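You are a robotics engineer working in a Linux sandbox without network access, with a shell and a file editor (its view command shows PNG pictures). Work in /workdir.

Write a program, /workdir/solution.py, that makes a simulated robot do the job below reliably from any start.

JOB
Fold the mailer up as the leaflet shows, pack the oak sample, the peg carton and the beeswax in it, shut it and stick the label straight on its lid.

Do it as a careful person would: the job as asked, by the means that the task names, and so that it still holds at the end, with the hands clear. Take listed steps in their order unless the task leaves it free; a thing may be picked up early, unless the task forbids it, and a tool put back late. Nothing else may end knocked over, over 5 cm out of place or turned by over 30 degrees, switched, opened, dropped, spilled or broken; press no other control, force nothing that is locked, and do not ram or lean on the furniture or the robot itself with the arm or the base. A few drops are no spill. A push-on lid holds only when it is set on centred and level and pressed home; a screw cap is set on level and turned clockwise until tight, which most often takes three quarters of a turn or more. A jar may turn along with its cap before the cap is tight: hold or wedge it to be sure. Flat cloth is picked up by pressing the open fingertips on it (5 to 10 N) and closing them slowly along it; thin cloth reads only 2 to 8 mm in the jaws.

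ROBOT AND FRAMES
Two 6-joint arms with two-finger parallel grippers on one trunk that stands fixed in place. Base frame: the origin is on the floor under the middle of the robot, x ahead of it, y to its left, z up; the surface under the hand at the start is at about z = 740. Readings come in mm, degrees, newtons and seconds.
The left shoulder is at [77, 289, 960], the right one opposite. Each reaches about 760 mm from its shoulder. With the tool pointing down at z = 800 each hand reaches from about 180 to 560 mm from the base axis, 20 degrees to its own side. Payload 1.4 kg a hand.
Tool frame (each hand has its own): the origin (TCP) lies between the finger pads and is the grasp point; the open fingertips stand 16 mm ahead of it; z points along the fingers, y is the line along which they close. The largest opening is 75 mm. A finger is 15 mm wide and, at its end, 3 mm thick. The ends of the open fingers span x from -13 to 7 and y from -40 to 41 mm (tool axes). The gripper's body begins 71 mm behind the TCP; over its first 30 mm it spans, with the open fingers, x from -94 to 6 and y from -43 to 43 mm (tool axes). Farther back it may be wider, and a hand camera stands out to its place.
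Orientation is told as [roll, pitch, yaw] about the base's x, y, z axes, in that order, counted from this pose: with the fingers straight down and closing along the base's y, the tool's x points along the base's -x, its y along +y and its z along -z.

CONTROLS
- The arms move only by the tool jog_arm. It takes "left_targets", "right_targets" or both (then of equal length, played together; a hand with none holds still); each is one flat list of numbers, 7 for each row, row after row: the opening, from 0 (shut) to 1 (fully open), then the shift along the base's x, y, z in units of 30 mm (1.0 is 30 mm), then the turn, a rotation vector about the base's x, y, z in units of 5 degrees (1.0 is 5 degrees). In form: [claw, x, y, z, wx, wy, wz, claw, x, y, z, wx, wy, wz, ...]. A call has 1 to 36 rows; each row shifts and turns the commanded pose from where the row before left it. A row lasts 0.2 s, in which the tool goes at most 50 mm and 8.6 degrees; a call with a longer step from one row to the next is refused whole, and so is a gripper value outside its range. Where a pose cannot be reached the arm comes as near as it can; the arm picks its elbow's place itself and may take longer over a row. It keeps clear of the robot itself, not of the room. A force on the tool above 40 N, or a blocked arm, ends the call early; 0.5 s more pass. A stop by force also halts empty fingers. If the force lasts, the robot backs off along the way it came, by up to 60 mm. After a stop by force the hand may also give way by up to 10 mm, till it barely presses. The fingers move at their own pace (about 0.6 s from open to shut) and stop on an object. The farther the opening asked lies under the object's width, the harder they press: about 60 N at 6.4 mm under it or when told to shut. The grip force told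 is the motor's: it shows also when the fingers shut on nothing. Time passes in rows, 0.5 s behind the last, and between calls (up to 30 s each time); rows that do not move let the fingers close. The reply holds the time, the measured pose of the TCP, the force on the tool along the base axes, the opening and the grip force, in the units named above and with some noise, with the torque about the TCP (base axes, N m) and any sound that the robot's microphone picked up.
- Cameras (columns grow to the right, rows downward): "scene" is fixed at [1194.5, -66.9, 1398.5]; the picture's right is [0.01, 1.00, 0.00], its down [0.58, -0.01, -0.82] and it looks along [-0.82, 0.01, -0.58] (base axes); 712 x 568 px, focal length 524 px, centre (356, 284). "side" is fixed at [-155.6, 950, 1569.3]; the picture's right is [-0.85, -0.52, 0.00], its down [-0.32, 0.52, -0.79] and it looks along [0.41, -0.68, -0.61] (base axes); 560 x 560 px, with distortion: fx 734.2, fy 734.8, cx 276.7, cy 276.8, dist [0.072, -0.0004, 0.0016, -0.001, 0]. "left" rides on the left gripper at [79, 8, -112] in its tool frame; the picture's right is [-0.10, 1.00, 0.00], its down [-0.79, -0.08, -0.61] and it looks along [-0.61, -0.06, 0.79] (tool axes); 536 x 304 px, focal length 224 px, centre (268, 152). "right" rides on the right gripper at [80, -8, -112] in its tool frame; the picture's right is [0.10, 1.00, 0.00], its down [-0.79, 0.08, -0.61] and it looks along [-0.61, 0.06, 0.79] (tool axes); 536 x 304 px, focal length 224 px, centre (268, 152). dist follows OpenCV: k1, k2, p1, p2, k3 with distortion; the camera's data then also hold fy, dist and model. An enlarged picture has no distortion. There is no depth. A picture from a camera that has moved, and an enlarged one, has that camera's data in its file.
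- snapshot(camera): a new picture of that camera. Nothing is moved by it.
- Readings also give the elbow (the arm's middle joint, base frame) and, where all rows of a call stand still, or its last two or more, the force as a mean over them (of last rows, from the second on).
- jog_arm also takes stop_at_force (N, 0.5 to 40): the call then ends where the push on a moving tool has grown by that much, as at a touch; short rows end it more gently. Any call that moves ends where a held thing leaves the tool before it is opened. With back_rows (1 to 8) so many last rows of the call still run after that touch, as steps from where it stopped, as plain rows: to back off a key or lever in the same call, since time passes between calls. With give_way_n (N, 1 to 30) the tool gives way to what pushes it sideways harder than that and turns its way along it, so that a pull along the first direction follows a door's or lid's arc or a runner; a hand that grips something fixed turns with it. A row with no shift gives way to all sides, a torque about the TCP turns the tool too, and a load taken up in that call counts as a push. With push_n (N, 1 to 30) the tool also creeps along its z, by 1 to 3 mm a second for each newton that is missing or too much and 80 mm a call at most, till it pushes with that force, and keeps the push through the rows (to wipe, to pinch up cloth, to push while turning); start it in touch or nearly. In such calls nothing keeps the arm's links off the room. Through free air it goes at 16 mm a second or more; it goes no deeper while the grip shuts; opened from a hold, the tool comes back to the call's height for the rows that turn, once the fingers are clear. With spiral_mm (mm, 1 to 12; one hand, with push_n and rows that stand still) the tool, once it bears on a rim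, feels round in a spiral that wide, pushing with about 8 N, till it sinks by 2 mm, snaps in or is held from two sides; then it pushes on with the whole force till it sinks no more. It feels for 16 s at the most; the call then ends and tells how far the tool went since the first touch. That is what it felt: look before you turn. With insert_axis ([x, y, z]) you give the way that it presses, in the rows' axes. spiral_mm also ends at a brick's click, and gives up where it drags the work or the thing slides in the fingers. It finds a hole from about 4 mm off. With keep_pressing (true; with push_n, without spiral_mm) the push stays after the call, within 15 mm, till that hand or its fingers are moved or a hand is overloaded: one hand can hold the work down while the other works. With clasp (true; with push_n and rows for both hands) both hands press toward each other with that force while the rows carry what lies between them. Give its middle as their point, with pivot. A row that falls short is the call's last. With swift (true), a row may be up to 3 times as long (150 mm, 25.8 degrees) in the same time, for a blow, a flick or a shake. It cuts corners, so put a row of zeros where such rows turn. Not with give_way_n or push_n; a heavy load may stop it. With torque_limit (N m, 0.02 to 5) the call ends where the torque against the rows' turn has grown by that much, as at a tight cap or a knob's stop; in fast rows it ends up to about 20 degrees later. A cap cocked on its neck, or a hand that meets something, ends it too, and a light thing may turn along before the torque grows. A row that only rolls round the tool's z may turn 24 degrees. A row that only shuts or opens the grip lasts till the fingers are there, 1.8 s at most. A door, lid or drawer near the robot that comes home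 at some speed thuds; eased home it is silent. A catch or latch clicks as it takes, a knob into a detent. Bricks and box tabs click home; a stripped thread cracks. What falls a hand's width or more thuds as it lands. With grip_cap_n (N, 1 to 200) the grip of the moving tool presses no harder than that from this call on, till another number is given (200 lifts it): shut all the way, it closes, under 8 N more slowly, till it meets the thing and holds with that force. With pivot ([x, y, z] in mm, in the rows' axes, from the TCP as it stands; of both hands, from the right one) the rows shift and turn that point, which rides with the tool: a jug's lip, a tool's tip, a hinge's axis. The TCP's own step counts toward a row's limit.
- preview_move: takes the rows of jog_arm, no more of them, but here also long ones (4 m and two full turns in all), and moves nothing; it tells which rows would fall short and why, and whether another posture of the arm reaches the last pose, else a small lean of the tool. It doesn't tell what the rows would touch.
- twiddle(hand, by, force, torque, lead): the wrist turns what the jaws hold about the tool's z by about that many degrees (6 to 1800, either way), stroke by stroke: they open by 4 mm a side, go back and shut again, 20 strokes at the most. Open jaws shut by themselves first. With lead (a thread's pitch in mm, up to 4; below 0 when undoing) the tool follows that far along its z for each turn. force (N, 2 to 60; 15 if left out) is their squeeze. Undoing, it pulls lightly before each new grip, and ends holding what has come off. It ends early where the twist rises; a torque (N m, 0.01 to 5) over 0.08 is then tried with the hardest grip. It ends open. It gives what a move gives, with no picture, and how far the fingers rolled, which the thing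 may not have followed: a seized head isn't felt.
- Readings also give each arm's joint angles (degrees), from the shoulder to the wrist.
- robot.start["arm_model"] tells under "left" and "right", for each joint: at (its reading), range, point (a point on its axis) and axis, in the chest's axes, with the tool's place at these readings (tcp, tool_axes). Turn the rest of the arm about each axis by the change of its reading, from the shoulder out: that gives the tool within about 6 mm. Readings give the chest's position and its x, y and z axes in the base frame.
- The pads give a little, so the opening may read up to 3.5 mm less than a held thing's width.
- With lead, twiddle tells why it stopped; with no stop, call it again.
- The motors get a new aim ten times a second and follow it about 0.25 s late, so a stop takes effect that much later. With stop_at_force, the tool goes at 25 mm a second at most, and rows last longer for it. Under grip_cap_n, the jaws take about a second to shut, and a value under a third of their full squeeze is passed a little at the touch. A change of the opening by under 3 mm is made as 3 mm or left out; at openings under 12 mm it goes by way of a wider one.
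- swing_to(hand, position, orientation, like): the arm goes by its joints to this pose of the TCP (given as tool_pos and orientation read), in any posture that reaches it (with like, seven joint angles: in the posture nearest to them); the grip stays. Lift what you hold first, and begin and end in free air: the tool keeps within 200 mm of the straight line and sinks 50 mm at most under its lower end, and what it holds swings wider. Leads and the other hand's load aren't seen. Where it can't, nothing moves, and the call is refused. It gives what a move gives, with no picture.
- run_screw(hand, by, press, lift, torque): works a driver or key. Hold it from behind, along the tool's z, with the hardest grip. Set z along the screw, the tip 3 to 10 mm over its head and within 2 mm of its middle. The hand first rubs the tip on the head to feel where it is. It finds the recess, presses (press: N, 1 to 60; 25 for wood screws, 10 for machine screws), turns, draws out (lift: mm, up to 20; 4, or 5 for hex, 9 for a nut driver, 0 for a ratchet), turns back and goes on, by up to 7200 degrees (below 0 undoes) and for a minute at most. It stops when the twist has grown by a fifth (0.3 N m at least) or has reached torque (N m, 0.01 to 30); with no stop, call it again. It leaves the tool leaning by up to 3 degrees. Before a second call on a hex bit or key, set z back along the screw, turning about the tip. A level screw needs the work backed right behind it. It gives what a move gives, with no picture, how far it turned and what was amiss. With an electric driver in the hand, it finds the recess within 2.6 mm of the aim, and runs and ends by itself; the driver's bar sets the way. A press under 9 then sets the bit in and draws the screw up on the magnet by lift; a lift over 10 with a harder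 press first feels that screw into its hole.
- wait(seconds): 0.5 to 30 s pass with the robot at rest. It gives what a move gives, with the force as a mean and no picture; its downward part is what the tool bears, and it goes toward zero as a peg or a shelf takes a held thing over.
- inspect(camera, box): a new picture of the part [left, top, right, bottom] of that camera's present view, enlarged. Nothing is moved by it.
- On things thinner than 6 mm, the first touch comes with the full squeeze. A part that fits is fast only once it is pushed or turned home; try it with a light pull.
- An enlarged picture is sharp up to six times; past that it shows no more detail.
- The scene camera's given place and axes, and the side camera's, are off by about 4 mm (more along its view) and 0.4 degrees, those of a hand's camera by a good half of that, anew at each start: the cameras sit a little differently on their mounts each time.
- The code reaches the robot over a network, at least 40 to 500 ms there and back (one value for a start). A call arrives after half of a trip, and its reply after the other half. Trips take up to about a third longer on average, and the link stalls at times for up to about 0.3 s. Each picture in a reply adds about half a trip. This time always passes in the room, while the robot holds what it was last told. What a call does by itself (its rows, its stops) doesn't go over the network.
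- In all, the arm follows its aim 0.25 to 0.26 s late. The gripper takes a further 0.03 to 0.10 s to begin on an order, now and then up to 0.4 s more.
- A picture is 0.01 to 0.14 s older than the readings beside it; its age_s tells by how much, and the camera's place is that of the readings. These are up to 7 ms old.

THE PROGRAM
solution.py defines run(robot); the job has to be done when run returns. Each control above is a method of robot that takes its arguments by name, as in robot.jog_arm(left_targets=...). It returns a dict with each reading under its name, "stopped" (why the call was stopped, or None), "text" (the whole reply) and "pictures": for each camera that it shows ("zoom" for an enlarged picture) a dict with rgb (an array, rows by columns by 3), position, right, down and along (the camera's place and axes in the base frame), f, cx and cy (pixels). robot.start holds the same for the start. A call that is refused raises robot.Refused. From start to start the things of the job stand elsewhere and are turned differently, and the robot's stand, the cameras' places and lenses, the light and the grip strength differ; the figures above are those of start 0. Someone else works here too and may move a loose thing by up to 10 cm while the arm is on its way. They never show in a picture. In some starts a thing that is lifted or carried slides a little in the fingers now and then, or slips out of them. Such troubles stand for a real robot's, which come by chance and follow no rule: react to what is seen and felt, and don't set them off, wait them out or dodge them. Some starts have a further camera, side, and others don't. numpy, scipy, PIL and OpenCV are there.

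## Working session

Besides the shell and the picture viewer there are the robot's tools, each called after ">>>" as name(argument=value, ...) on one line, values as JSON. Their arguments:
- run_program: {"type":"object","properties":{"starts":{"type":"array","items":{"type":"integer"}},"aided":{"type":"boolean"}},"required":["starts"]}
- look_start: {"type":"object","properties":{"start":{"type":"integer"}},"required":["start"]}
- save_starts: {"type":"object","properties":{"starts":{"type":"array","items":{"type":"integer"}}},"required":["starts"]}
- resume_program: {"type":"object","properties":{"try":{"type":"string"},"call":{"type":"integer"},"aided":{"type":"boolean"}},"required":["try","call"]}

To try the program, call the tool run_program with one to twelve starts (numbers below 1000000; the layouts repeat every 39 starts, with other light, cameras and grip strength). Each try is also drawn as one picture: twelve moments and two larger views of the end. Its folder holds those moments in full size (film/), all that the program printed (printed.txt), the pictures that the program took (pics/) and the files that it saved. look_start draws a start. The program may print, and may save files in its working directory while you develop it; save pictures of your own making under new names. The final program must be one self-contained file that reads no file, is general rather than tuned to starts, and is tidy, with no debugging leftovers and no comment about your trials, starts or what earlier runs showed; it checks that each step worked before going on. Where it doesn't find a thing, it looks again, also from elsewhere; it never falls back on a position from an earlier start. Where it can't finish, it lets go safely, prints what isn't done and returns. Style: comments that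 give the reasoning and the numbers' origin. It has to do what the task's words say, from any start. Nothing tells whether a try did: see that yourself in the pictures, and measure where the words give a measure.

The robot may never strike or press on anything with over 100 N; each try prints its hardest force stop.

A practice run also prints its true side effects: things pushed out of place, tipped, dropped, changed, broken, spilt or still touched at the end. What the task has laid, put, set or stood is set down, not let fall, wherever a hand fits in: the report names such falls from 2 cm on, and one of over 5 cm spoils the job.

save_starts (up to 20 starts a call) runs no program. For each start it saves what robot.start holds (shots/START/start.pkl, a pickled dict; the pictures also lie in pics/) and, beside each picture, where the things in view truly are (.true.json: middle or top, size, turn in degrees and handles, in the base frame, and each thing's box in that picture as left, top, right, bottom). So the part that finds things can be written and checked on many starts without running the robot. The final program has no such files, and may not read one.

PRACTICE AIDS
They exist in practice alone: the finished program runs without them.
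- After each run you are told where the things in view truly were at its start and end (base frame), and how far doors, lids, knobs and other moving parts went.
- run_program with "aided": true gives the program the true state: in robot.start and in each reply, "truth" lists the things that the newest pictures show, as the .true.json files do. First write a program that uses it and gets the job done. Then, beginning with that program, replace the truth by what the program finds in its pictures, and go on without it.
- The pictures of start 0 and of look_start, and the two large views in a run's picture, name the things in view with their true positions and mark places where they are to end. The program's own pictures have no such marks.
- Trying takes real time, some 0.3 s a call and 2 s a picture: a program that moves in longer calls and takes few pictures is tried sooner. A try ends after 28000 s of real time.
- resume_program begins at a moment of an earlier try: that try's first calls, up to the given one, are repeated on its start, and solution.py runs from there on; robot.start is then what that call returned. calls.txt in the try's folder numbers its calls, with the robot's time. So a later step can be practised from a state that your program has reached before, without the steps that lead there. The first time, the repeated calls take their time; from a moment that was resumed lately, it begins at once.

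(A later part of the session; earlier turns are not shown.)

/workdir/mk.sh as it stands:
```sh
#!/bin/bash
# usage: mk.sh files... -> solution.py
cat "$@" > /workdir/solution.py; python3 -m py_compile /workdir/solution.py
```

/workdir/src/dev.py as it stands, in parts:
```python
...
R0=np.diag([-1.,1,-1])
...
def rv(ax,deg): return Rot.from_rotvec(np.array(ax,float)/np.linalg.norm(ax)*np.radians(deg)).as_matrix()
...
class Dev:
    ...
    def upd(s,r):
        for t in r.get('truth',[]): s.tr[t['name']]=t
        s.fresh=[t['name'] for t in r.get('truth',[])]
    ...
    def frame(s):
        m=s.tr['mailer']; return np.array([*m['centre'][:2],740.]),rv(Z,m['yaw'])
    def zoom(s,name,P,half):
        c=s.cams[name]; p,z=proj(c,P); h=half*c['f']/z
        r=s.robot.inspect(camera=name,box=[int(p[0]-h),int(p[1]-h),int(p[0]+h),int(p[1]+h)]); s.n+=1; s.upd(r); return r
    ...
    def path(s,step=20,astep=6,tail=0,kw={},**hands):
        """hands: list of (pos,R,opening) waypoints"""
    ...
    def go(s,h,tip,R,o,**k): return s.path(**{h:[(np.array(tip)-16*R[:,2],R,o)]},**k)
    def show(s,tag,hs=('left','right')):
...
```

View /workdir/tmp/a.png

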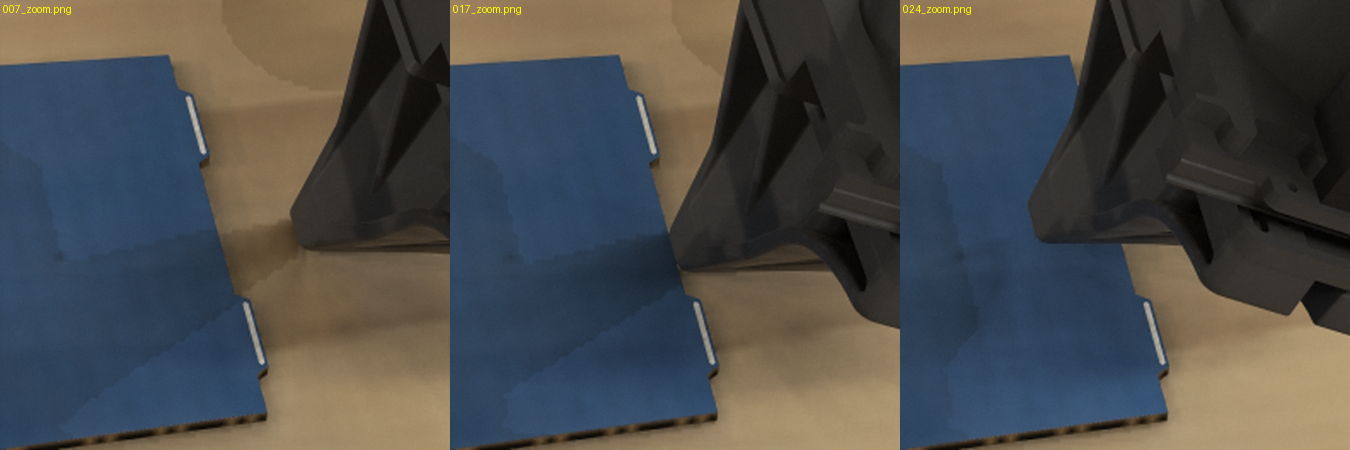

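```bash
cd /workdir; cat > src/e2.py <<'E'
def run(robot):
    d=Dev(robot); c,M=d.frame(); U,V=M[:,0],M[:,1]
    W=lambda u,v,z: c+M@np.array([u,v,z])
    B=M@rv(Z,90)   # yaw 0 tool when the mailer is at -90
    RR=rv(V,20)@B@R0
    RL=rv(V,-12)@B@R0
    off=-37.5*RL[:,1]
    d.path(left=[(W(-250,0,70)+off,RL,1)],right=[(W(40,0,70),RR,0)],step=30); d.show('above')
    d.go('right',W(40,0,10),RR,0,tail=1); d.show('r',['right'])
    d.path(right=[tuple(d.cmd['right'])],kw=dict(push_n=8,keep_pressing=True),tail=8); d.show('press',['right'])
    d.go('left',W(-245,0,12)+off,RL,1,tail=1); d.show('l'); print(M.T@off)
    d.go('left',W(-245,0,-4)+off,RL,1,tail=1,step=3); d.show('touch',['left'])
    d.zoom('side',W(-240,0,10),40)
    p=d.cmd['left'][0]
    for k in range(2):
        d.path(left=[(p+U*11*(k+1),RL,1)],tail=1,step=3); d.show('push',['left'])
    d.zoom('side',W(-240,0,10),40)
    p=d.cmd['left'][0]
    for k in range(5):
        d.path(left=[(p+U*1*(k+1)+Z*6*(k+1),RL,1)],tail=1,step=3); d.show('lift',['left'])
    d.zoom('side',W(-240,0,10),40)
    d.show('end')
E
./mk.sh src/dev.py src/e2.py
```

```text
(no output)
```

>>> run_program(starts=[32], aided=true)

```text
start 32: the program ran to its end; ended at 20 s after 15 calls; force stops 0; side effects: care box is still touched; care box left inner is still touched; picture: runs/007_start32/film.png
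truly, at the start (base frame, mm): mailer middle [353.0, -7.0, 741.0], turned -92.0 degrees; oak sample middle [530.0, 212.0, 748.0], turned 17.0 degrees; mailer inside top [357.0, -7.0, 743.0], turned -92.0 degrees; peg carton middle [457.0, 341.0, 748.0], turned 40.0 degrees; beeswax middle [287.0, 333.0, 748.0], turned 145.0 degrees; label middle [359.0, -343.0, 815.0], turned -80.0 degrees; mailer left inner wall middle [359.0, 196.0, 741.0], turned to 0.0 degrees (shut 90.0, open 0.0); mailer right outer wall middle [349.0, -134.0, 741.0], turned to -0.0 degrees (shut 90.0, open 0.0); mailer left wall top middle [358.0, 159.0, 741.0], turned to 0.0 degrees (shut 90.0, open 0.0); mailer right front ear middle [257.0, -120.0, 741.0], turned to -0.0 degrees (shut 90.0, open 0.0); mailer right wall top middle [348.0, -172.0, 741.0], turned to 0.0 degrees (shut 90.0, open 0.0); mailer left outer wall middle [357.0, 121.0, 741.0], turned to -0.0 degrees (shut 90.0, open 0.0); mailer right inner wall middle [347.0, -210.0, 741.0], turned to 0.0 degrees (shut 90.0, open 0.0); mailer left front ear middle [264.0, 112.0, 741.0], turned to -0.0 degrees (shut 90.0, open 0.0); mailer front wall middle [260.0, -4.0, 741.0], turned to 0.0 degrees (shut 90.0, open 0.0); mailer right back ear middle [442.0, -125.0, 741.0], turned to 0.0 degrees (shut 90.0, open 0.0)
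truly, at the end (base frame, mm): mailer middle [353.0, -5.0, 741.0], turned -92.0 degrees; oak sample middle [530.0, 212.0, 748.0], turned 17.0 degrees; mailer inside top [357.0, -6.0, 743.0], turned -92.0 degrees; peg carton middle [457.0, 341.0, 748.0], turned 40.0 degrees; beeswax middle [287.0, 333.0, 748.0], turned 145.0 degrees; label middle [359.0, -343.0, 815.0], turned -80.0 degrees; mailer left inner wall middle [359.0, 197.0, 753.0], turned to 2.9 degrees (shut 90.0, open 0.0); mailer left wall top middle [358.0, 160.0, 747.0], turned to 3.2 degrees (shut 90.0, open 0.0); mailer right outer wall middle [350.0, -133.0, 742.0], turned to 0.0 degrees (shut 90.0, open 0.0); mailer left outer wall middle [357.0, 122.0, 744.0], turned to 4.0 degrees (shut 90.0, open 0.0); mailer back wall middle [447.0, -8.0, 741.0], turned to 0.0 degrees (shut 90.0, open 0.0); mailer front wall middle [260.0, -3.0, 742.0], turned to 0.0 degrees (shut 90.0, open 0.0); mailer right back ear middle [442.0, -124.0, 742.0], turned to 0.0 degrees (shut 90.0, open 0.0); mailer right wall top middle [348.0, -171.0, 742.0], turned to -0.0 degrees (shut 90.0, open 0.0); mailer right front ear middle [258.0, -119.0, 742.0], turned to 0.0 degrees (shut 90.0, open 0.0); mailer left back ear middle [449.0, 108.0, 742.0], turned to 0.0 degrees (shut 90.0, open 0.0)
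truly, parts that move: mailer left inner wall turns from 90 (shut) to 0 (open) degrees: 0 at the start, 0 to 2.9 on the way, 2.9 at the end; mailer right outer wall turns from 90 (shut) to 0 (open) degrees: -0 at the start, -0 to -0 on the way, 0 at the end; mailer left wall top turns from 90 (shut) to 0 (open) degrees: 0 at the start, 0 to 3.2 on the way, 3.2 at the end; mailer right front ear turns from 90 (shut) to 0 (open) degrees: -0 at the start, -0 to -0 on the way, 0 at the end; mailer right wall top turns from 90 (shut) to 0 (open) degrees: 0 at the start, 0 to 0 on the way, -0 at the end; mailer left outer wall turns from 90 (shut) to 0 (open) degrees: -0 at the start, -0 to 4 on the way, 4 at the end; mailer right inner wall turns from 90 (shut) to 0 (open) degrees: 0 at the start, 0 to 0 on the way, 0 at the end; mailer left front ear turns from 90 (shut) to 0 (open) degrees: -0 at the start, -0 to -0 on the way, -0 at the end
1 above t=1.8 M=[353.0, -7.0, 741.0],-92.0,0 | l tip[-209.2    0.4   66.8] lag[0.9 0.3 4.7] F[ 1.1 -0.5  1.5] w75.0 | r tip[32.8  1.1 60.1] lag[-1.8  1.   5.2] F[ 1.7 -2.5  3.1] w0.0 
2 r t=3.2 M=[353.0, -7.0, 741.0],-92.0,0 | r tip[37.4  1.5 15.4] lag[-2.7  1.3  5.5] F[-1.6  0.   2.2] w0.0 
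3 press t=5.6 M=[353.0, -7.0, 741.0],-92.0,0 | r tip[35.   0.1  3.5] lag[-5.   0.  -6.4] F[ 5.2 -4.2 11. ] w0.0 
4 l t=7.0 M=[353.0, -6.0, 741.0],-92.0,0 | l tip[-207.5    2.4   24.3] lag[-0.2  2.2  4.6] F[-0.2 -0.   1.5] w75.0 | r tip[35.2  0.7  3.8] lag[-5.9  0.6 -6.2] F[ 5.1 -5.9  9.8] w0.0 
[ 3.66805350e+01 -8.18737643e-15  7.79668841e+00]
5 touch t=9.0 M=[353.0, -6.0, 741.0],-92.0,0 | l tip[-207.2    2.9    8.7] lag[0.2 2.7 5. ] F[0.2 0.5 1.5] w75.0 
7 push t=10.7 M=[353.0, -5.0, 741.0],-92.0,0 | l tip[-200.5    1.9    8.2] lag[-5.   1.7  4.5] F[-2.7 -0.6  2.4] w75.0 
8 push t=12.3 M=[353.0, -5.0, 741.0],-92.0,0 | l tip[-199.9    0.7    6.1] lag[-14.8   0.6   2.5] F[-4.4 -2.8  2. ] w75.0 
10 lift t=13.9 M=[353.0, -5.0, 741.0],-92.0,0 | l tip[-199.9    0.7    6. ] lag[-15.8   0.6  -3.6] F[-4.5 -1.2 -0.5] w75.0 
11 lift t=15.3 M=[353.0, -5.0, 741.0],-92.0,0 | l tip[-199.9    0.5    6.8] lag[-16.8   0.4  -8.8] F[-4.1  0.3 -2.2] w75.0 
12 lift t=16.7 M=[353.0, -5.0, 741.0],-92.0,0 | l tip[-199.9    0.6   12.2] lag[-17.7   0.5  -9.4] F[-5.3 -0.4 -2.3] w75.0 low=2
13 lift t=18.1 M=[353.0, -5.0, 741.0],-92.0,0 | l tip[-199.3    0.7   18.8] lag[-18.1   0.6  -8.8] F[-4.9  3.9 -3.1] w75.0 liw=2 lwt=2 low=3
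14 lift t=19.5 M=[353.0, -5.0, 741.0],-92.0,0 | l tip[-198.7    0.4   23.6] lag[-18.5   0.2 -10. ] F[-4.2  0.4 -3.8] w75.0 liw=3 lwt=3 low=4
15 end t=19.5 M=[353.0, -5.0, 741.0],-92.0,0 | l tip[-198.7    0.4   23.6] lag[-18.5   0.2 -10. ] F[-4.2  0.4 -3.8] w75.0 | r tip[35.9  0.6  3.7] lag[-6.1  0.6 -6.3] F[ 5.8 -3.7 11.2] w0.0 liw=3 lwt=3 low=4
```

```bash
cd /workdir; cat > src/e2.py <<'E'
def run(robot):
    d=Dev(robot); c,M=d.frame(); U,V=M[:,0],M[:,1]
    W=lambda u,v,z: c+M@np.array([u,v,z])
    B=M@rv(Z,90)   # yaw 0 tool when the mailer is at -90
    RR=rv(V,35)@B@R0
    def L(u,z,t=12):
        R=rv(V,-t)@B@R0
        return (W(u,0,z)-37.5*R[:,1]-16*R[:,2],R,1)
    d.path(left=[L(-250,70)],right=[(W(70,0,70),RR,0)],step=30)
    d.go('right',W(70,0,10),RR,0,tail=1)
    d.path(right=[tuple(d.cmd['right'])],kw=dict(push_n=8,keep_pressing=True),tail=8)
    d.path(left=[L(-245,12)],tail=1)
    d.path(left=[L(-245,-5),L(-223,-5),L(-221,10)],tail=1,step=3); d.show('push',['left'])
    A=lambda a,r,t=12,dz=6: L(-93-r*np.cos(np.radians(a)),r*np.sin(np.radians(a))+dz,t)
    d.path(left=[A(10,128),A(20,128),A(30,128)],step=5,tail=1); d.show('30',['left'])
    d.path(left=[A(30,165)],step=8,tail=1); d.show('off',['left'])
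    d.path(left=[L(-260,30,40),L(-255,3,40)],step=15,tail=1); d.show('down',['left'])
    d.zoom('side',W(-200,0,10),70)
    for a in (45,60,90,120):
        if a==45: d.path(left=[L(-200,3,40)],step=10)
        t=lambda a: max(0,40-a*.3)
        d.path(left=[A(b,100 if a==45 else 60,t(b),0) for b in np.arange(a-30,a+1,10)],step=8,tail=1); d.show(f'to{a}',['left'])
        d.path(left=[A(b,100 if a==45 else 60,t(b),0) for b in np.arange(a,max(a-61,4),-10)],step=8,tail=1); d.show('back',['left'])
    d.r=robot.wait(seconds=10); d.upd(d.r); d.show('wait',['left'])
    d.zoom('side',W(-130,0,50),120)
E
./mk.sh src/dev.py src/e2.py
```

```text
(no output)
```

>>> run_program(starts=[32], aided=true)

```text
start 32: the program ran to its end; ended at 59 s after 20 calls; force stops 0; side effects: care box is still touched; picture: runs/008_start32/film.png
truly, at the start (base frame, mm): mailer middle [353.0, -7.0, 741.0], turned -92.0 degrees; oak sample middle [530.0, 212.0, 748.0], turned 17.0 degrees; mailer inside top [357.0, -7.0, 743.0], turned -92.0 degrees; peg carton middle [457.0, 341.0, 748.0], turned 40.0 degrees; beeswax middle [287.0, 333.0, 748.0], turned 145.0 degrees; label middle [359.0, -343.0, 815.0], turned -80.0 degrees; mailer left inner wall middle [359.0, 196.0, 741.0], turned to 0.0 degrees (shut 90.0, open 0.0); mailer right outer wall middle [349.0, -134.0, 741.0], turned to -0.0 degrees (shut 90.0, open 0.0); mailer left wall top middle [358.0, 159.0, 741.0], turned to 0.0 degrees (shut 90.0, open 0.0); mailer right front ear middle [257.0, -120.0, 741.0], turned to -0.0 degrees (shut 90.0, open 0.0); mailer right wall top middle [348.0, -172.0, 741.0], turned to 0.0 degrees (shut 90.0, open 0.0); mailer left outer wall middle [357.0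, 121.0, 741.0], turned to -0.0 degrees (shut 90.0, open 0.0); mailer right inner wall middle [347.0, -210.0, 741.0], turned to 0.0 degrees (shut 90.0, open 0.0); mailer left front ear middle [264.0, 112.0, 741.0], turned to -0.0 degrees (shut 90.0, open 0.0); mailer front wall middle [260.0, -4.0, 741.0], turned to 0.0 degrees (shut 90.0, open 0.0); mailer right back ear middle [442.0, -125.0, 741.0], turned to 0.0 degrees (shut 90.0, open 0.0)
truly, at the end (base frame, mm): mailer middle [358.0, -4.0, 741.0], turned -92.0 degrees; oak sample middle [530.0, 212.0, 748.0], turned 17.0 degrees; mailer inside top [362.0, -4.0, 743.0], turned -92.0 degrees; peg carton middle [457.0, 341.0, 748.0], turned 40.0 degrees; beeswax middle [287.0, 333.0, 748.0], turned 145.0 degrees; label middle [359.0, -343.0, 815.0], turned -80.0 degrees; mailer right outer wall middle [354.0, -132.0, 742.0], turned to 0.0 degrees (shut 90.0, open 0.0); mailer left outer wall middle [362.0, 124.0, 742.0], turned to 0.1 degrees (shut 90.0, open 0.0); mailer right wall top middle [353.0, -170.0, 742.0], turned to 0.0 degrees (shut 90.0, open 0.0); mailer right back ear middle [447.0, -123.0, 742.0], turned to 0.0 degrees (shut 90.0, open 0.0); mailer left wall top middle [363.0, 162.0, 742.0], turned to -0.1 degrees (shut 90.0, open 0.0); mailer right front ear middle [263.0, -118.0, 742.0], turned to 0.0 degrees (shut 90.0, open 0.0); mailer back wall middle [452.0, -7.0, 741.0], turned to 0.0 degrees (shut 90.0, open 0.0); mailer left front ear middle [269.0, 115.0, 742.0], turned to 0.0 degrees (shut 90.0, open 0.0); mailer front wall middle [265.0, -1.0, 742.0], turned to 0.0 degrees (shut 90.0, open 0.0); mailer left back ear middle [454.0, 110.0, 742.0], turned to 0.0 degrees (shut 90.0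, open 0.0)
truly, parts that move: mailer left inner wall turns from 90 (shut) to 0 (open) degrees: 0 at the start, -0.1 to 0 on the way, -0.1 at the end; mailer right outer wall turns from 90 (shut) to 0 (open) degrees: -0 at the start, -0 to -0 on the way, 0 at the end; mailer left wall top turns from 90 (shut) to 0 (open) degrees: 0 at the start, -0.2 to 0 on the way, -0.1 at the end; mailer right front ear turns from 90 (shut) to 0 (open) degrees: -0 at the start, -0 to -0 on the way, 0 at the end; mailer right wall top turns from 90 (shut) to 0 (open) degrees: 0 at the start, 0 to 0 on the way, 0 at the end; mailer left outer wall turns from 90 (shut) to 0 (open) degrees: -0 at the start, -0 to 0.2 on the way, 0.1 at the end; mailer right inner wall turns from 90 (shut) to 0 (open) degrees: 0 at the start, 0 to 0 on the way, -0 at the end; mailer left front ear turns from 90 (shut) to 0 (open) degrees: -0 at the start, -0 to -0 on the way, 0 at the end
5 push t=11.8 M=[356.0, 8.0, 741.0],-92.0,0 | l tip[-174.8   -3.7   12.4] lag[-5.3 -1.1 -5.3] F[-0.9 -1.4 -2.7] w75.0 
6 30 t=15.4 M=[356.0, 9.0, 741.0],-92.0,0 | l tip[-156.9   -4.2   69.8] lag[-5.6 -1.5 -7.9] F[-0.4  0.2 -2.5] w75.0 
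7 off t=17.2 M=[356.0, 9.0, 741.0],-92.0,0 | l tip[-184.5   -5.7   89.7] lag[-1.2 -3.  -6.5] F[ 1.   0.1 -2.5] w75.0 
8 down t=19.4 M=[356.0, 10.0, 741.0],-92.0,0 | l tip[-212.1   -0.5   30.2] lag[-2.8  1.8  3.2] F[-0.2 -1.6  2.3] w75.0 
11 to45 t=24.8 M=[358.0, -7.0, 741.0],-92.0,0 | l tip[-131.3   -7.7   81.1] lag[-1.4 -2.4 -6.4] F[-1.2 -0.2 -3.4] w75.0 
12 back t=28.2 M=[358.0, -6.0, 741.0],-92.0,0 | l tip[-162.1   -3.3   36.7] lag[0.1 1.7 4.7] F[0.6 0.1 1.2] w75.0 
13 to60 t=31.6 M=[358.0, -6.0, 741.0],-92.0,0 | l tip[-88.3  -6.7  61.6] lag[-1.4 -1.5 -4.4] F[-2.6 -1.  -2.2] w75.0 
14 back t=34.6 M=[358.0, -6.0, 741.0],-92.0,0 | l tip[-120.7   -2.4   38. ] lag[0.4 2.4 5.1] F[0.2 0.2 2.3] w75.0 
15 to90 t=38.0 M=[358.0, -5.0, 741.0],-92.0,0 | l tip[-53.5  -4.4  71. ] lag[0.5 0.4 2.5] F[-2.9 -4.2  0.4] w75.0 
16 back t=41.4 M=[358.0, -5.0, 741.0],-92.0,0 | l tip[-110.3   -3.8   51.5] lag[0.4 1.1 2.3] F[0.5 0.2 2. ] w75.0 
17 to120 t=45.2 M=[358.0, -5.0, 741.0],-92.0,0 | l tip[-24.8  -4.4  57.2] lag[-1.6  0.4  2.6] F[-3.9 -4.8  0.4] w75.0 
18 back t=48.6 M=[358.0, -4.0, 741.0],-92.0,0 | l tip[-86.2  -7.6  60.5] lag[-0.9 -2.4 -5.4] F[ 2.6  3.2 -0.7] w75.0 
18 wait t=59.2 M=[358.0, -4.0, 741.0],-92.0,0 | l tip[-86.5  -7.6  60.7] lag[-1.2 -2.4 -5.2] F[ 2.1  3.3 -1.8] w75.0
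```

```bash
cd /workdir
python3 - <<'E'
s=open('src/e2.py').read()
s=s.replace("""    d.path(right=[tuple(d.cmd['right'])],kw=dict(push_n=8,keep_pressing=True),tail=8)
""","""    d.go('right',W(70,0,-20),RR,0,step=10); d.show('hold',['right']); c,M=d.frame()
""").replace("d.r=robot.wait(seconds=10)","d.r=robot.wait(seconds=5)")
open('src/e2.py','w').write(s)
E
./mk.sh src/dev.py src/e2.py
```

```text
(no output)
```

>>> run_program(starts=[32,7], aided=true)

```text
start 32: the program ran to its end; ended at 53 s after 20 calls; force stops 0; side effects: care box is still touched; picture: runs/009_start32/film.png
truly, at the start (base frame, mm): mailer middle [353.0, -7.0, 741.0], turned -92.0 degrees; oak sample middle [530.0, 212.0, 748.0], turned 17.0 degrees; mailer inside top [357.0, -7.0, 743.0], turned -92.0 degrees; peg carton middle [457.0, 341.0, 748.0], turned 40.0 degrees; beeswax middle [287.0, 333.0, 748.0], turned 145.0 degrees; label middle [359.0, -343.0, 815.0], turned -80.0 degrees; mailer left inner wall middle [359.0, 196.0, 741.0], turned to 0.0 degrees (shut 90.0, open 0.0); mailer right outer wall middle [349.0, -134.0, 741.0], turned to -0.0 degrees (shut 90.0, open 0.0); mailer left wall top middle [358.0, 159.0, 741.0], turned to 0.0 degrees (shut 90.0, open 0.0); mailer right front ear middle [257.0, -120.0, 741.0], turned to -0.0 degrees (shut 90.0, open 0.0); mailer right wall top middle [348.0, -172.0, 741.0], turned to 0.0 degrees (shut 90.0, open 0.0); mailer left outer wall middle [357.0, 121.0, 741.0], turned to -0.0 degrees (shut 90.0, open 0.0); mailer right inner wall middle [347.0, -210.0, 741.0], turned to 0.0 degrees (shut 90.0, open 0.0); mailer left front ear middle [264.0, 112.0, 741.0], turned to -0.0 degrees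 (shut 90.0, open 0.0); mailer front wall middle [260.0, -4.0, 741.0], turned to 0.0 degrees (shut 90.0, open 0.0); mailer right back ear middle [442.0, -125.0, 741.0], turned to 0.0 degrees (shut 90.0, open 0.0)
truly, at the end (base frame, mm): mailer middle [355.0, -5.0, 741.0], turned -92.0 degrees; oak sample middle [530.0, 212.0, 748.0], turned 17.0 degrees; mailer inside top [359.0, -5.0, 743.0], turned -92.0 degrees; peg carton middle [457.0, 341.0, 748.0], turned 40.0 degrees; beeswax middle [287.0, 333.0, 748.0], turned 145.0 degrees; label middle [359.0, -343.0, 815.0], turned -80.0 degrees; mailer right outer wall middle [351.0, -133.0, 741.0], turned to 0.0 degrees (shut 90.0, open 0.0); mailer left outer wall middle [358.0, 123.0, 741.0], turned to -0.0 degrees (shut 90.0, open 0.0); mailer right wall top middle [350.0, -170.0, 741.0], turned to 0.0 degrees (shut 90.0, open 0.0); mailer right back ear middle [444.0, -123.0, 742.0], turned to 0.0 degrees (shut 90.0, open 0.0); mailer right front ear middle [259.0, -118.0, 742.0], turned to 0.0 degrees (shut 90.0, open 0.0); mailer left wall top middle [359.0, 161.0, 742.0], turned to 0.3 degrees (shut 90.0, open 0.0); mailer left front ear middle [266.0, 114.0, 742.0], turned to 0.0 degrees (shut 90.0, open 0.0); mailer back wall middle [448.0, -7.0, 741.0], turned to 0.0 degrees (shut 90.0, open 0.0); mailer right inner wall middle [349.0, -208.0, 742.0], turned to -0.0 degrees (shut 90.0, open 0.0); mailer left back ear middle [450.0, 109.0, 742.0], turned to 0.0 degrees (shut 90.0, open 0.0)
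truly, parts that move: mailer left inner wall turns from 90 (shut) to 0 (open) degrees: 0 at the start, 0 to 0.4 on the way, 0.4 at the end; mailer right outer wall turns from 90 (shut) to 0 (open) degrees: -0 at the start, -0 to -0 on the way, 0 at the end; mailer left wall top turns from 90 (shut) to 0 (open) degrees: 0 at the start, 0 to 0.3 on the way, 0.3 at the end; mailer right front ear turns from 90 (shut) to 0 (open) degrees: -0 at the start, -0 to -0 on the way, 0 at the end; mailer right wall top turns from 90 (shut) to 0 (open) degrees: 0 at the start, 0 to 0 on the way, 0 at the end; mailer left outer wall turns from 90 (shut) to 0 (open) degrees: -0 at the start, -0 to -0 on the way, -0 at the end; mailer right inner wall turns from 90 (shut) to 0 (open) degrees: 0 at the start, 0 to 0 on the way, -0 at the end; mailer left front ear turns from 90 (shut) to 0 (open) degrees: -0 at the start, -0 to -0 on the way, 0 at the end
3 hold t=4.4 M=[354.0, -2.0, 741.0],-92.0,0 | r tip[67.9  0.9  2.3] lag[-6.5  1.8 21.8] F[ 4.  -2.7 12.8] w0.0 
5 push t=10.6 M=[354.0, -2.0, 741.0],-92.0,0 | l tip[-196.9   -7.3    9.8] lag[-11.9  -7.   -7.8] F[-2.6 -0.2 -3.3] w75.0 
6 30 t=14.2 M=[354.0, -2.0, 741.0],-92.0,0 | l tip[-172.5   -2.3   70.4] lag[-5.  -2.1 -7.3] F[-0.8 -2.7 -1.4] w75.0 
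7 off t=16.0 M=[354.0, -2.0, 741.0],-92.0,0 | l tip[-200.9   -3.1   89.1] lag[-1.5 -2.9 -7.1] F[ 0.2 -4.7 -2.1] w75.0 
8 down t=18.2 M=[354.0, -1.0, 741.0],-92.0,0 | l tip[-227.8    3.3   30.6] lag[-2.4  3.2  3.6] F[-0.4  0.5  1.7] w75.0 
11 to45 t=23.6 M=[354.0, -5.0, 741.0],-92.0,0 | l tip[-134.7   -2.6   81.4] lag[-1.6 -2.2 -6.1] F[-0.6 -1.8 -2.9] w75.0 
12 back t=27.0 M=[355.0, -5.0, 741.0],-92.0,0 | l tip[-165.4    0.5   35. ] lag[1.  1.6 3. ] F[0.8 0.  2.3] w75.0 
13 to60 t=30.4 M=[355.0, -5.0, 741.0],-92.0,0 | l tip[-93.   -4.1  60.8] lag[-1.9 -2.8 -5.2] F[-1.2 -0.9 -2.2] w75.0 
14 back t=33.4 M=[355.0, -5.0, 741.0],-92.0,0 | l tip[-124.4    2.    37.1] lag[0.8 2.9 4.2] F[0.2 0.6 3.2] w75.0 
15 to90 t=36.8 M=[355.0, -5.0, 741.0],-92.0,0 | l tip[-60.  -0.  70.] lag[-0.9  1.   1.5] F[-2.7 -2.9  0. ] w75.0 
16 back t=40.2 M=[355.0, -5.0, 741.0],-92.0,0 | l tip[-1.159e+02  1.000e-01  5.440e+01] lag[-0.1  1.2  5.1] F[0.1 0.3 2.4] w75.0 
17 to120 t=44.0 M=[355.0, -5.0, 741.0],-92.0,0 | l tip[-28.7   0.4  57.3] lag[-0.5  1.5  2.7] F[-3.  -4.1  0.4] w75.0 
18 back t=47.4 M=[355.0, -5.0, 741.0],-92.0,0 | l tip[-92.4  -2.9  62.3] lag[-1.  -1.5 -3.6] F[ 2.4  3.5 -1.4] w75.0 
18 wait t=53.0 M=[355.0, -5.0, 741.0],-92.0,0 | l tip[-92.6  -3.   62.4] lag[-1.2 -1.6 -3.5] F[ 1.6  2.9 -0.4] w75.0

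start 7: the program ran to its end; ended at 52 s after 20 calls; force stops 0; side effects: care box is still touched; care box left inner is still touched; picture: runs/009_start7/film.png
truly, at the start (base frame, mm): mailer middle [366.0, -20.0, 741.0], turned -87.0 degrees; oak sample middle [531.0, 375.0, 748.0], turned -112.0 degrees; mailer inside top [370.0, -19.0, 743.0], turned -87.0 degrees; peg carton middle [423.0, 370.0, 748.0], turned -75.0 degrees; beeswax middle [318.0, 352.0, 748.0], turned 148.0 degrees; label middle [393.0, -336.0, 815.0], turned -83.0 degrees; mailer front wall middle [273.0, -24.0, 741.0], turned to 0.0 degrees (shut 90.0, open 0.0); mailer left inner wall middle [357.0, 183.0, 741.0], turned to 0.0 degrees (shut 90.0, open 0.0); mailer right front ear middle [279.0, -140.0, 741.0], turned to -0.0 degrees (shut 90.0, open 0.0); mailer left wall top middle [359.0, 146.0, 741.0], turned to 0.0 degrees (shut 90.0, open 0.0); mailer left front ear middle [269.0, 93.0, 741.0], turned to -0.0 degrees (shut 90.0, open 0.0); mailer left outer wall middle [360.0, 108.0, 741.0], turned to -0.0 degrees (shut 90.0, open 0.0); mailer right outer wall middle [371.0, -147.0, 741.0], turned to -0.0 degrees (shut 90.0, open 0.0); mailer right wall top middle [373.0, -185.0, 741.0], turned to 0.0 degrees (shut 90.0, open 0.0); mailer back wall middle [459.0, -16.0, 741.0], turned to -0.0 degrees (shut 90.0, open 0.0); mailer left back ear middle [453.0, 101.0, 741.0], turned to 0.0 degrees (shut 90.0, open 0.0)
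truly, at the end (base frame, mm): mailer middle [367.0, -36.0, 741.0], turned -86.0 degrees; oak sample middle [531.0, 375.0, 748.0], turned -112.0 degrees; mailer inside top [371.0, -36.0, 743.0], turned -86.0 degrees; peg carton middle [423.0, 370.0, 748.0], turned -75.0 degrees; beeswax middle [318.0, 352.0, 748.0], turned 148.0 degrees; label middle [393.0, -336.0, 815.0], turned -83.0 degrees; mailer left wall top middle [357.0, 100.0, 800.0], turned to 23.3 degrees (shut 90.0, open 0.0); mailer left inner wall middle [357.0, 100.0, 837.0], turned to 16.2 degrees (shut 90.0, open 0.0); mailer left outer wall middle [359.0, 78.0, 769.0], turned to 52.3 degrees (shut 90.0, open 0.0); mailer right outer wall middle [377.0, -164.0, 742.0], turned to 0.0 degrees (shut 90.0, open 0.0); mailer right wall top middle [380.0, -201.0, 742.0], turned to 0.0 degrees (shut 90.0, open 0.0); mailer right back ear middle [468.0, -145.0, 742.0], turned to 0.0 degrees (shut 90.0, open 0.0); mailer right front ear middle [284.0, -159.0, 742.0], turned to 0.0 degrees (shut 90.0, open 0.0); mailer back wall middle [461.0, -29.0, 741.0], turned to 0.0 degrees (shut 90.0, open 0.0); mailer left back ear middle [450.0, 87.0, 742.0], turned to 0.0 degrees (shut 90.0, open 0.0); mailer front wall middle [274.0, -43.0, 742.0], turned to 0.0 degrees (shut 90.0, open 0.0)
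truly, parts that move: mailer front wall turns from 90 (shut) to 0 (open) degrees: 0 at the start, 0 to 0 on the way, 0 at the end; mailer left inner wall turns from 90 (shut) to 0 (open) degrees: 0 at the start, 0 to 28 on the way, 16.2 at the end; mailer right front ear turns from 90 (shut) to 0 (open) degrees: -0 at the start, -0 to -0 on the way, 0 at the end; mailer left wall top turns from 90 (shut) to 0 (open) degrees: 0 at the start, 0 to 42 on the way, 23.3 at the end; mailer left front ear turns from 90 (shut) to 0 (open) degrees: -0 at the start, -0 to -0 on the way, 0 at the end; mailer left outer wall turns from 90 (shut) to 0 (open) degrees: -0 at the start, -0 to 86.2 on the way, 52.3 at the end; mailer right outer wall turns from 90 (shut) to 0 (open) degrees: -0 at the start, -0 to -0 on the way, 0 at the end; mailer right wall top turns from 90 (shut) to 0 (open) degrees: 0 at the start, 0 to 0 on the way, 0 at the end
3 hold t=4.5 M=[366.0, -18.0, 741.0],-88.0,0 | r tip[68.2  2.4 -0.1] lag[-3.3  1.3 19.6] F[ 1.6 -2.9 11.3] w0.0 
5 push t=10.6 M=[366.0, -18.0, 741.0],-87.0,0 | l tip[-192.8    2.9   10.7] lag[-8.1 -0.8 -7. ] F[-1.5  0.8 -2.3] w75.1 low=1
6 30 t=14.2 M=[366.0, -18.0, 741.0],-87.0,0 | l tip[-172.     1.8   69.9] lag[-4.7 -1.6 -7.8] F[-0.1  1.9 -2.4] w75.1 lwt=1 liw=1
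7 off t=15.9 M=[366.0, -18.0, 741.0],-87.0,0 | l tip[-199.7    4.6   90.8] lag[-0.3  0.5 -5.4] F[ 0.9  3.6 -2.2] w75.1 liw=1 lwt=1
8 down t=18.1 M=[366.0, -18.0, 741.0],-87.0,0 | l tip[-228.1    8.    31.3] lag[-1.8  3.4  4.2] F[0.6 0.5 2.5] w75.1 liw=1 lwt=1
11 to45 t=23.3 M=[366.0, -29.0, 741.0],-86.0,0 | l tip[-152.6    2.4   78.5] lag[-11.   -3.3  -8.7] F[-2.5 -0.7 -1.1] w75.1 liw=20 lwt=42 low=3
12 back t=26.7 M=[366.0, -29.0, 741.0],-86.0,0 | l tip[-193.7    3.2   27.1] lag[-18.3  -3.6  -4.1] F[-5.3 -0.1  3.8] w75.1 liw=3 lwt=9
13 to60 t=30.0 M=[367.0, -36.0, 741.0],-86.0,0 | l tip[-146.1    0.7   64.5] lag[-37.7  -3.   -0.8] F[-6.9  2.1  9.3] w75.1 liw=28 lwt=39
14 back t=33.0 M=[367.0, -36.0, 741.0],-86.0,0 | l tip[-141.2    7.1   35.4] lag[-1.   2.   2.5] F[0.2 0.5 2. ] w75.1 lwt=28 liw=19 low=4
15 to90 t=36.4 M=[367.0, -36.0, 741.0],-86.0,0 | l tip[-92.1  -0.8  69.4] lag[-16.8  -3.4   1.2] F[-5.9 -3.2  2.6] w75.1 liw=15 lwt=25 low=52
16 back t=39.7 M=[367.0, -36.0, 741.0],-86.0,0 | l tip[-130.4    4.8   47.9] lag[ 0.4  0.1 -1.3] F[ 1.7  1.7 -0.3] w75.1 lwt=20 liw=14 low=22
17 to120 t=43.5 M=[367.0, -36.0, 741.0],-86.0,0 | l tip[-53.5   1.5  60.4] lag[-9.6 -0.2  5.9] F[-4.4 -4.5  1.7] w75.1 lwt=20 liw=14 low=86
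18 back t=46.8 M=[367.0, -36.0, 741.0],-86.0,0 | l tip[-107.     2.5   60.6] lag[-0.5 -1.3 -5.2] F[ 3.1  3.4 -0.7] w75.1 lwt=23 liw=16 low=52
18 wait t=52.4 M=[367.0, -36.0, 741.0],-86.0,0 | l tip[-107.2    2.4   60.7] lag[-0.7 -1.4 -5.1] F[ 3.1  3.9 -1.6] w75.1 lwt=23 liw=16 low=52
```

```bash
cd /workdir; ls -l --time-style=full-iso runs/009*/ runs/010*/ | grep -E "film.png|calls"
```

```text
-rw-r--r-- 1 agent agent     344 1970-01-01 00:00:00.000000000 +0000 calls.txt
-rw-r--r-- 1 agent agent 1223377 1970-01-01 00:00:00.000000000 +0000 film.png
-rw-r--r-- 1 agent agent     344 1970-01-01 00:00:00.000000000 +0000 calls.txt
-rw-r--r-- 1 agent agent 1137414 1970-01-01 00:00:00.000000000 +0000 film.pngls: cannot access 'runs/010*/': No such file or directory
```

```bash
cd /workdir; cat > src/e2.py <<'E'
def run(robot):
    d=Dev(robot); c,M=d.frame(); U,V=M[:,0],M[:,1]
    var={353:0,366:1,357:2}[int(c[0])]
    W=lambda u,v,z: c+M@np.array([u,v,z])
    B=M@rv(Z,90)   # yaw 0 tool when the mailer is at -90
    RR=rv(V,35)@B@R0
    def L(u,z,t=12,o=1):
        R=rv(V,-t)@B@R0
        return (W(u,0,z)-37.5*o*R[:,1]-16*R[:,2],R,o)
    d.path(left=[L(-250,70),L(-250,20)],right=[(W(80,0,70),RR,0),(W(80,0,20),RR,0)],step=40,astep=8)
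    d.go('right',W(80,0,-20),RR,0,step=10); c,M=d.frame()
    t0=[12,5,20][var]
    d.path(left=[L(-247,10,t0),L(-247,-12,t0),L(-217,-10,t0)],step=6); d.show('push',['left'])
    A=lambda a,r,t=12,dz=6,o=1: L(-93-r*np.cos(np.radians(a)),r*np.sin(np.radians(a))+dz,t,o)
    d.path(left=[A(10,125,t0),A(20,125,t0)],step=5); d.show('20',['left'])
    d.path(left=[A(20,165),L(-255,3,40)],step=15); d.show('off',['left'])
    d.path(left=[L(-215,3,40),L(-190,15,40),L(-150,15,40)],step=15); d.show('under',['left'])
    t=lambda a: max(0,40-a*.3)
    for a in ([60,90,120,150],[100,150,150],[120,120,135])[var]:
        d.path(left=[A(b,55,t(b),0,0) for b in (np.arange(a-60,a+1,20) if a>60 else [40,60])],step=20,astep=8,tail=0 if var!=2 else 20); d.show(f'to{a}',['left'])
        d.path(left=[A(b,55,t(b),0,0) for b in np.arange(a-20,max(a-81,4),-20)],step=20,astep=8); d.show('back',['left'])
    d.zoom('side',W(-130,0,50),120)
E
./mk.sh src/dev.py src/e2.py
```

```text
(no output)
```

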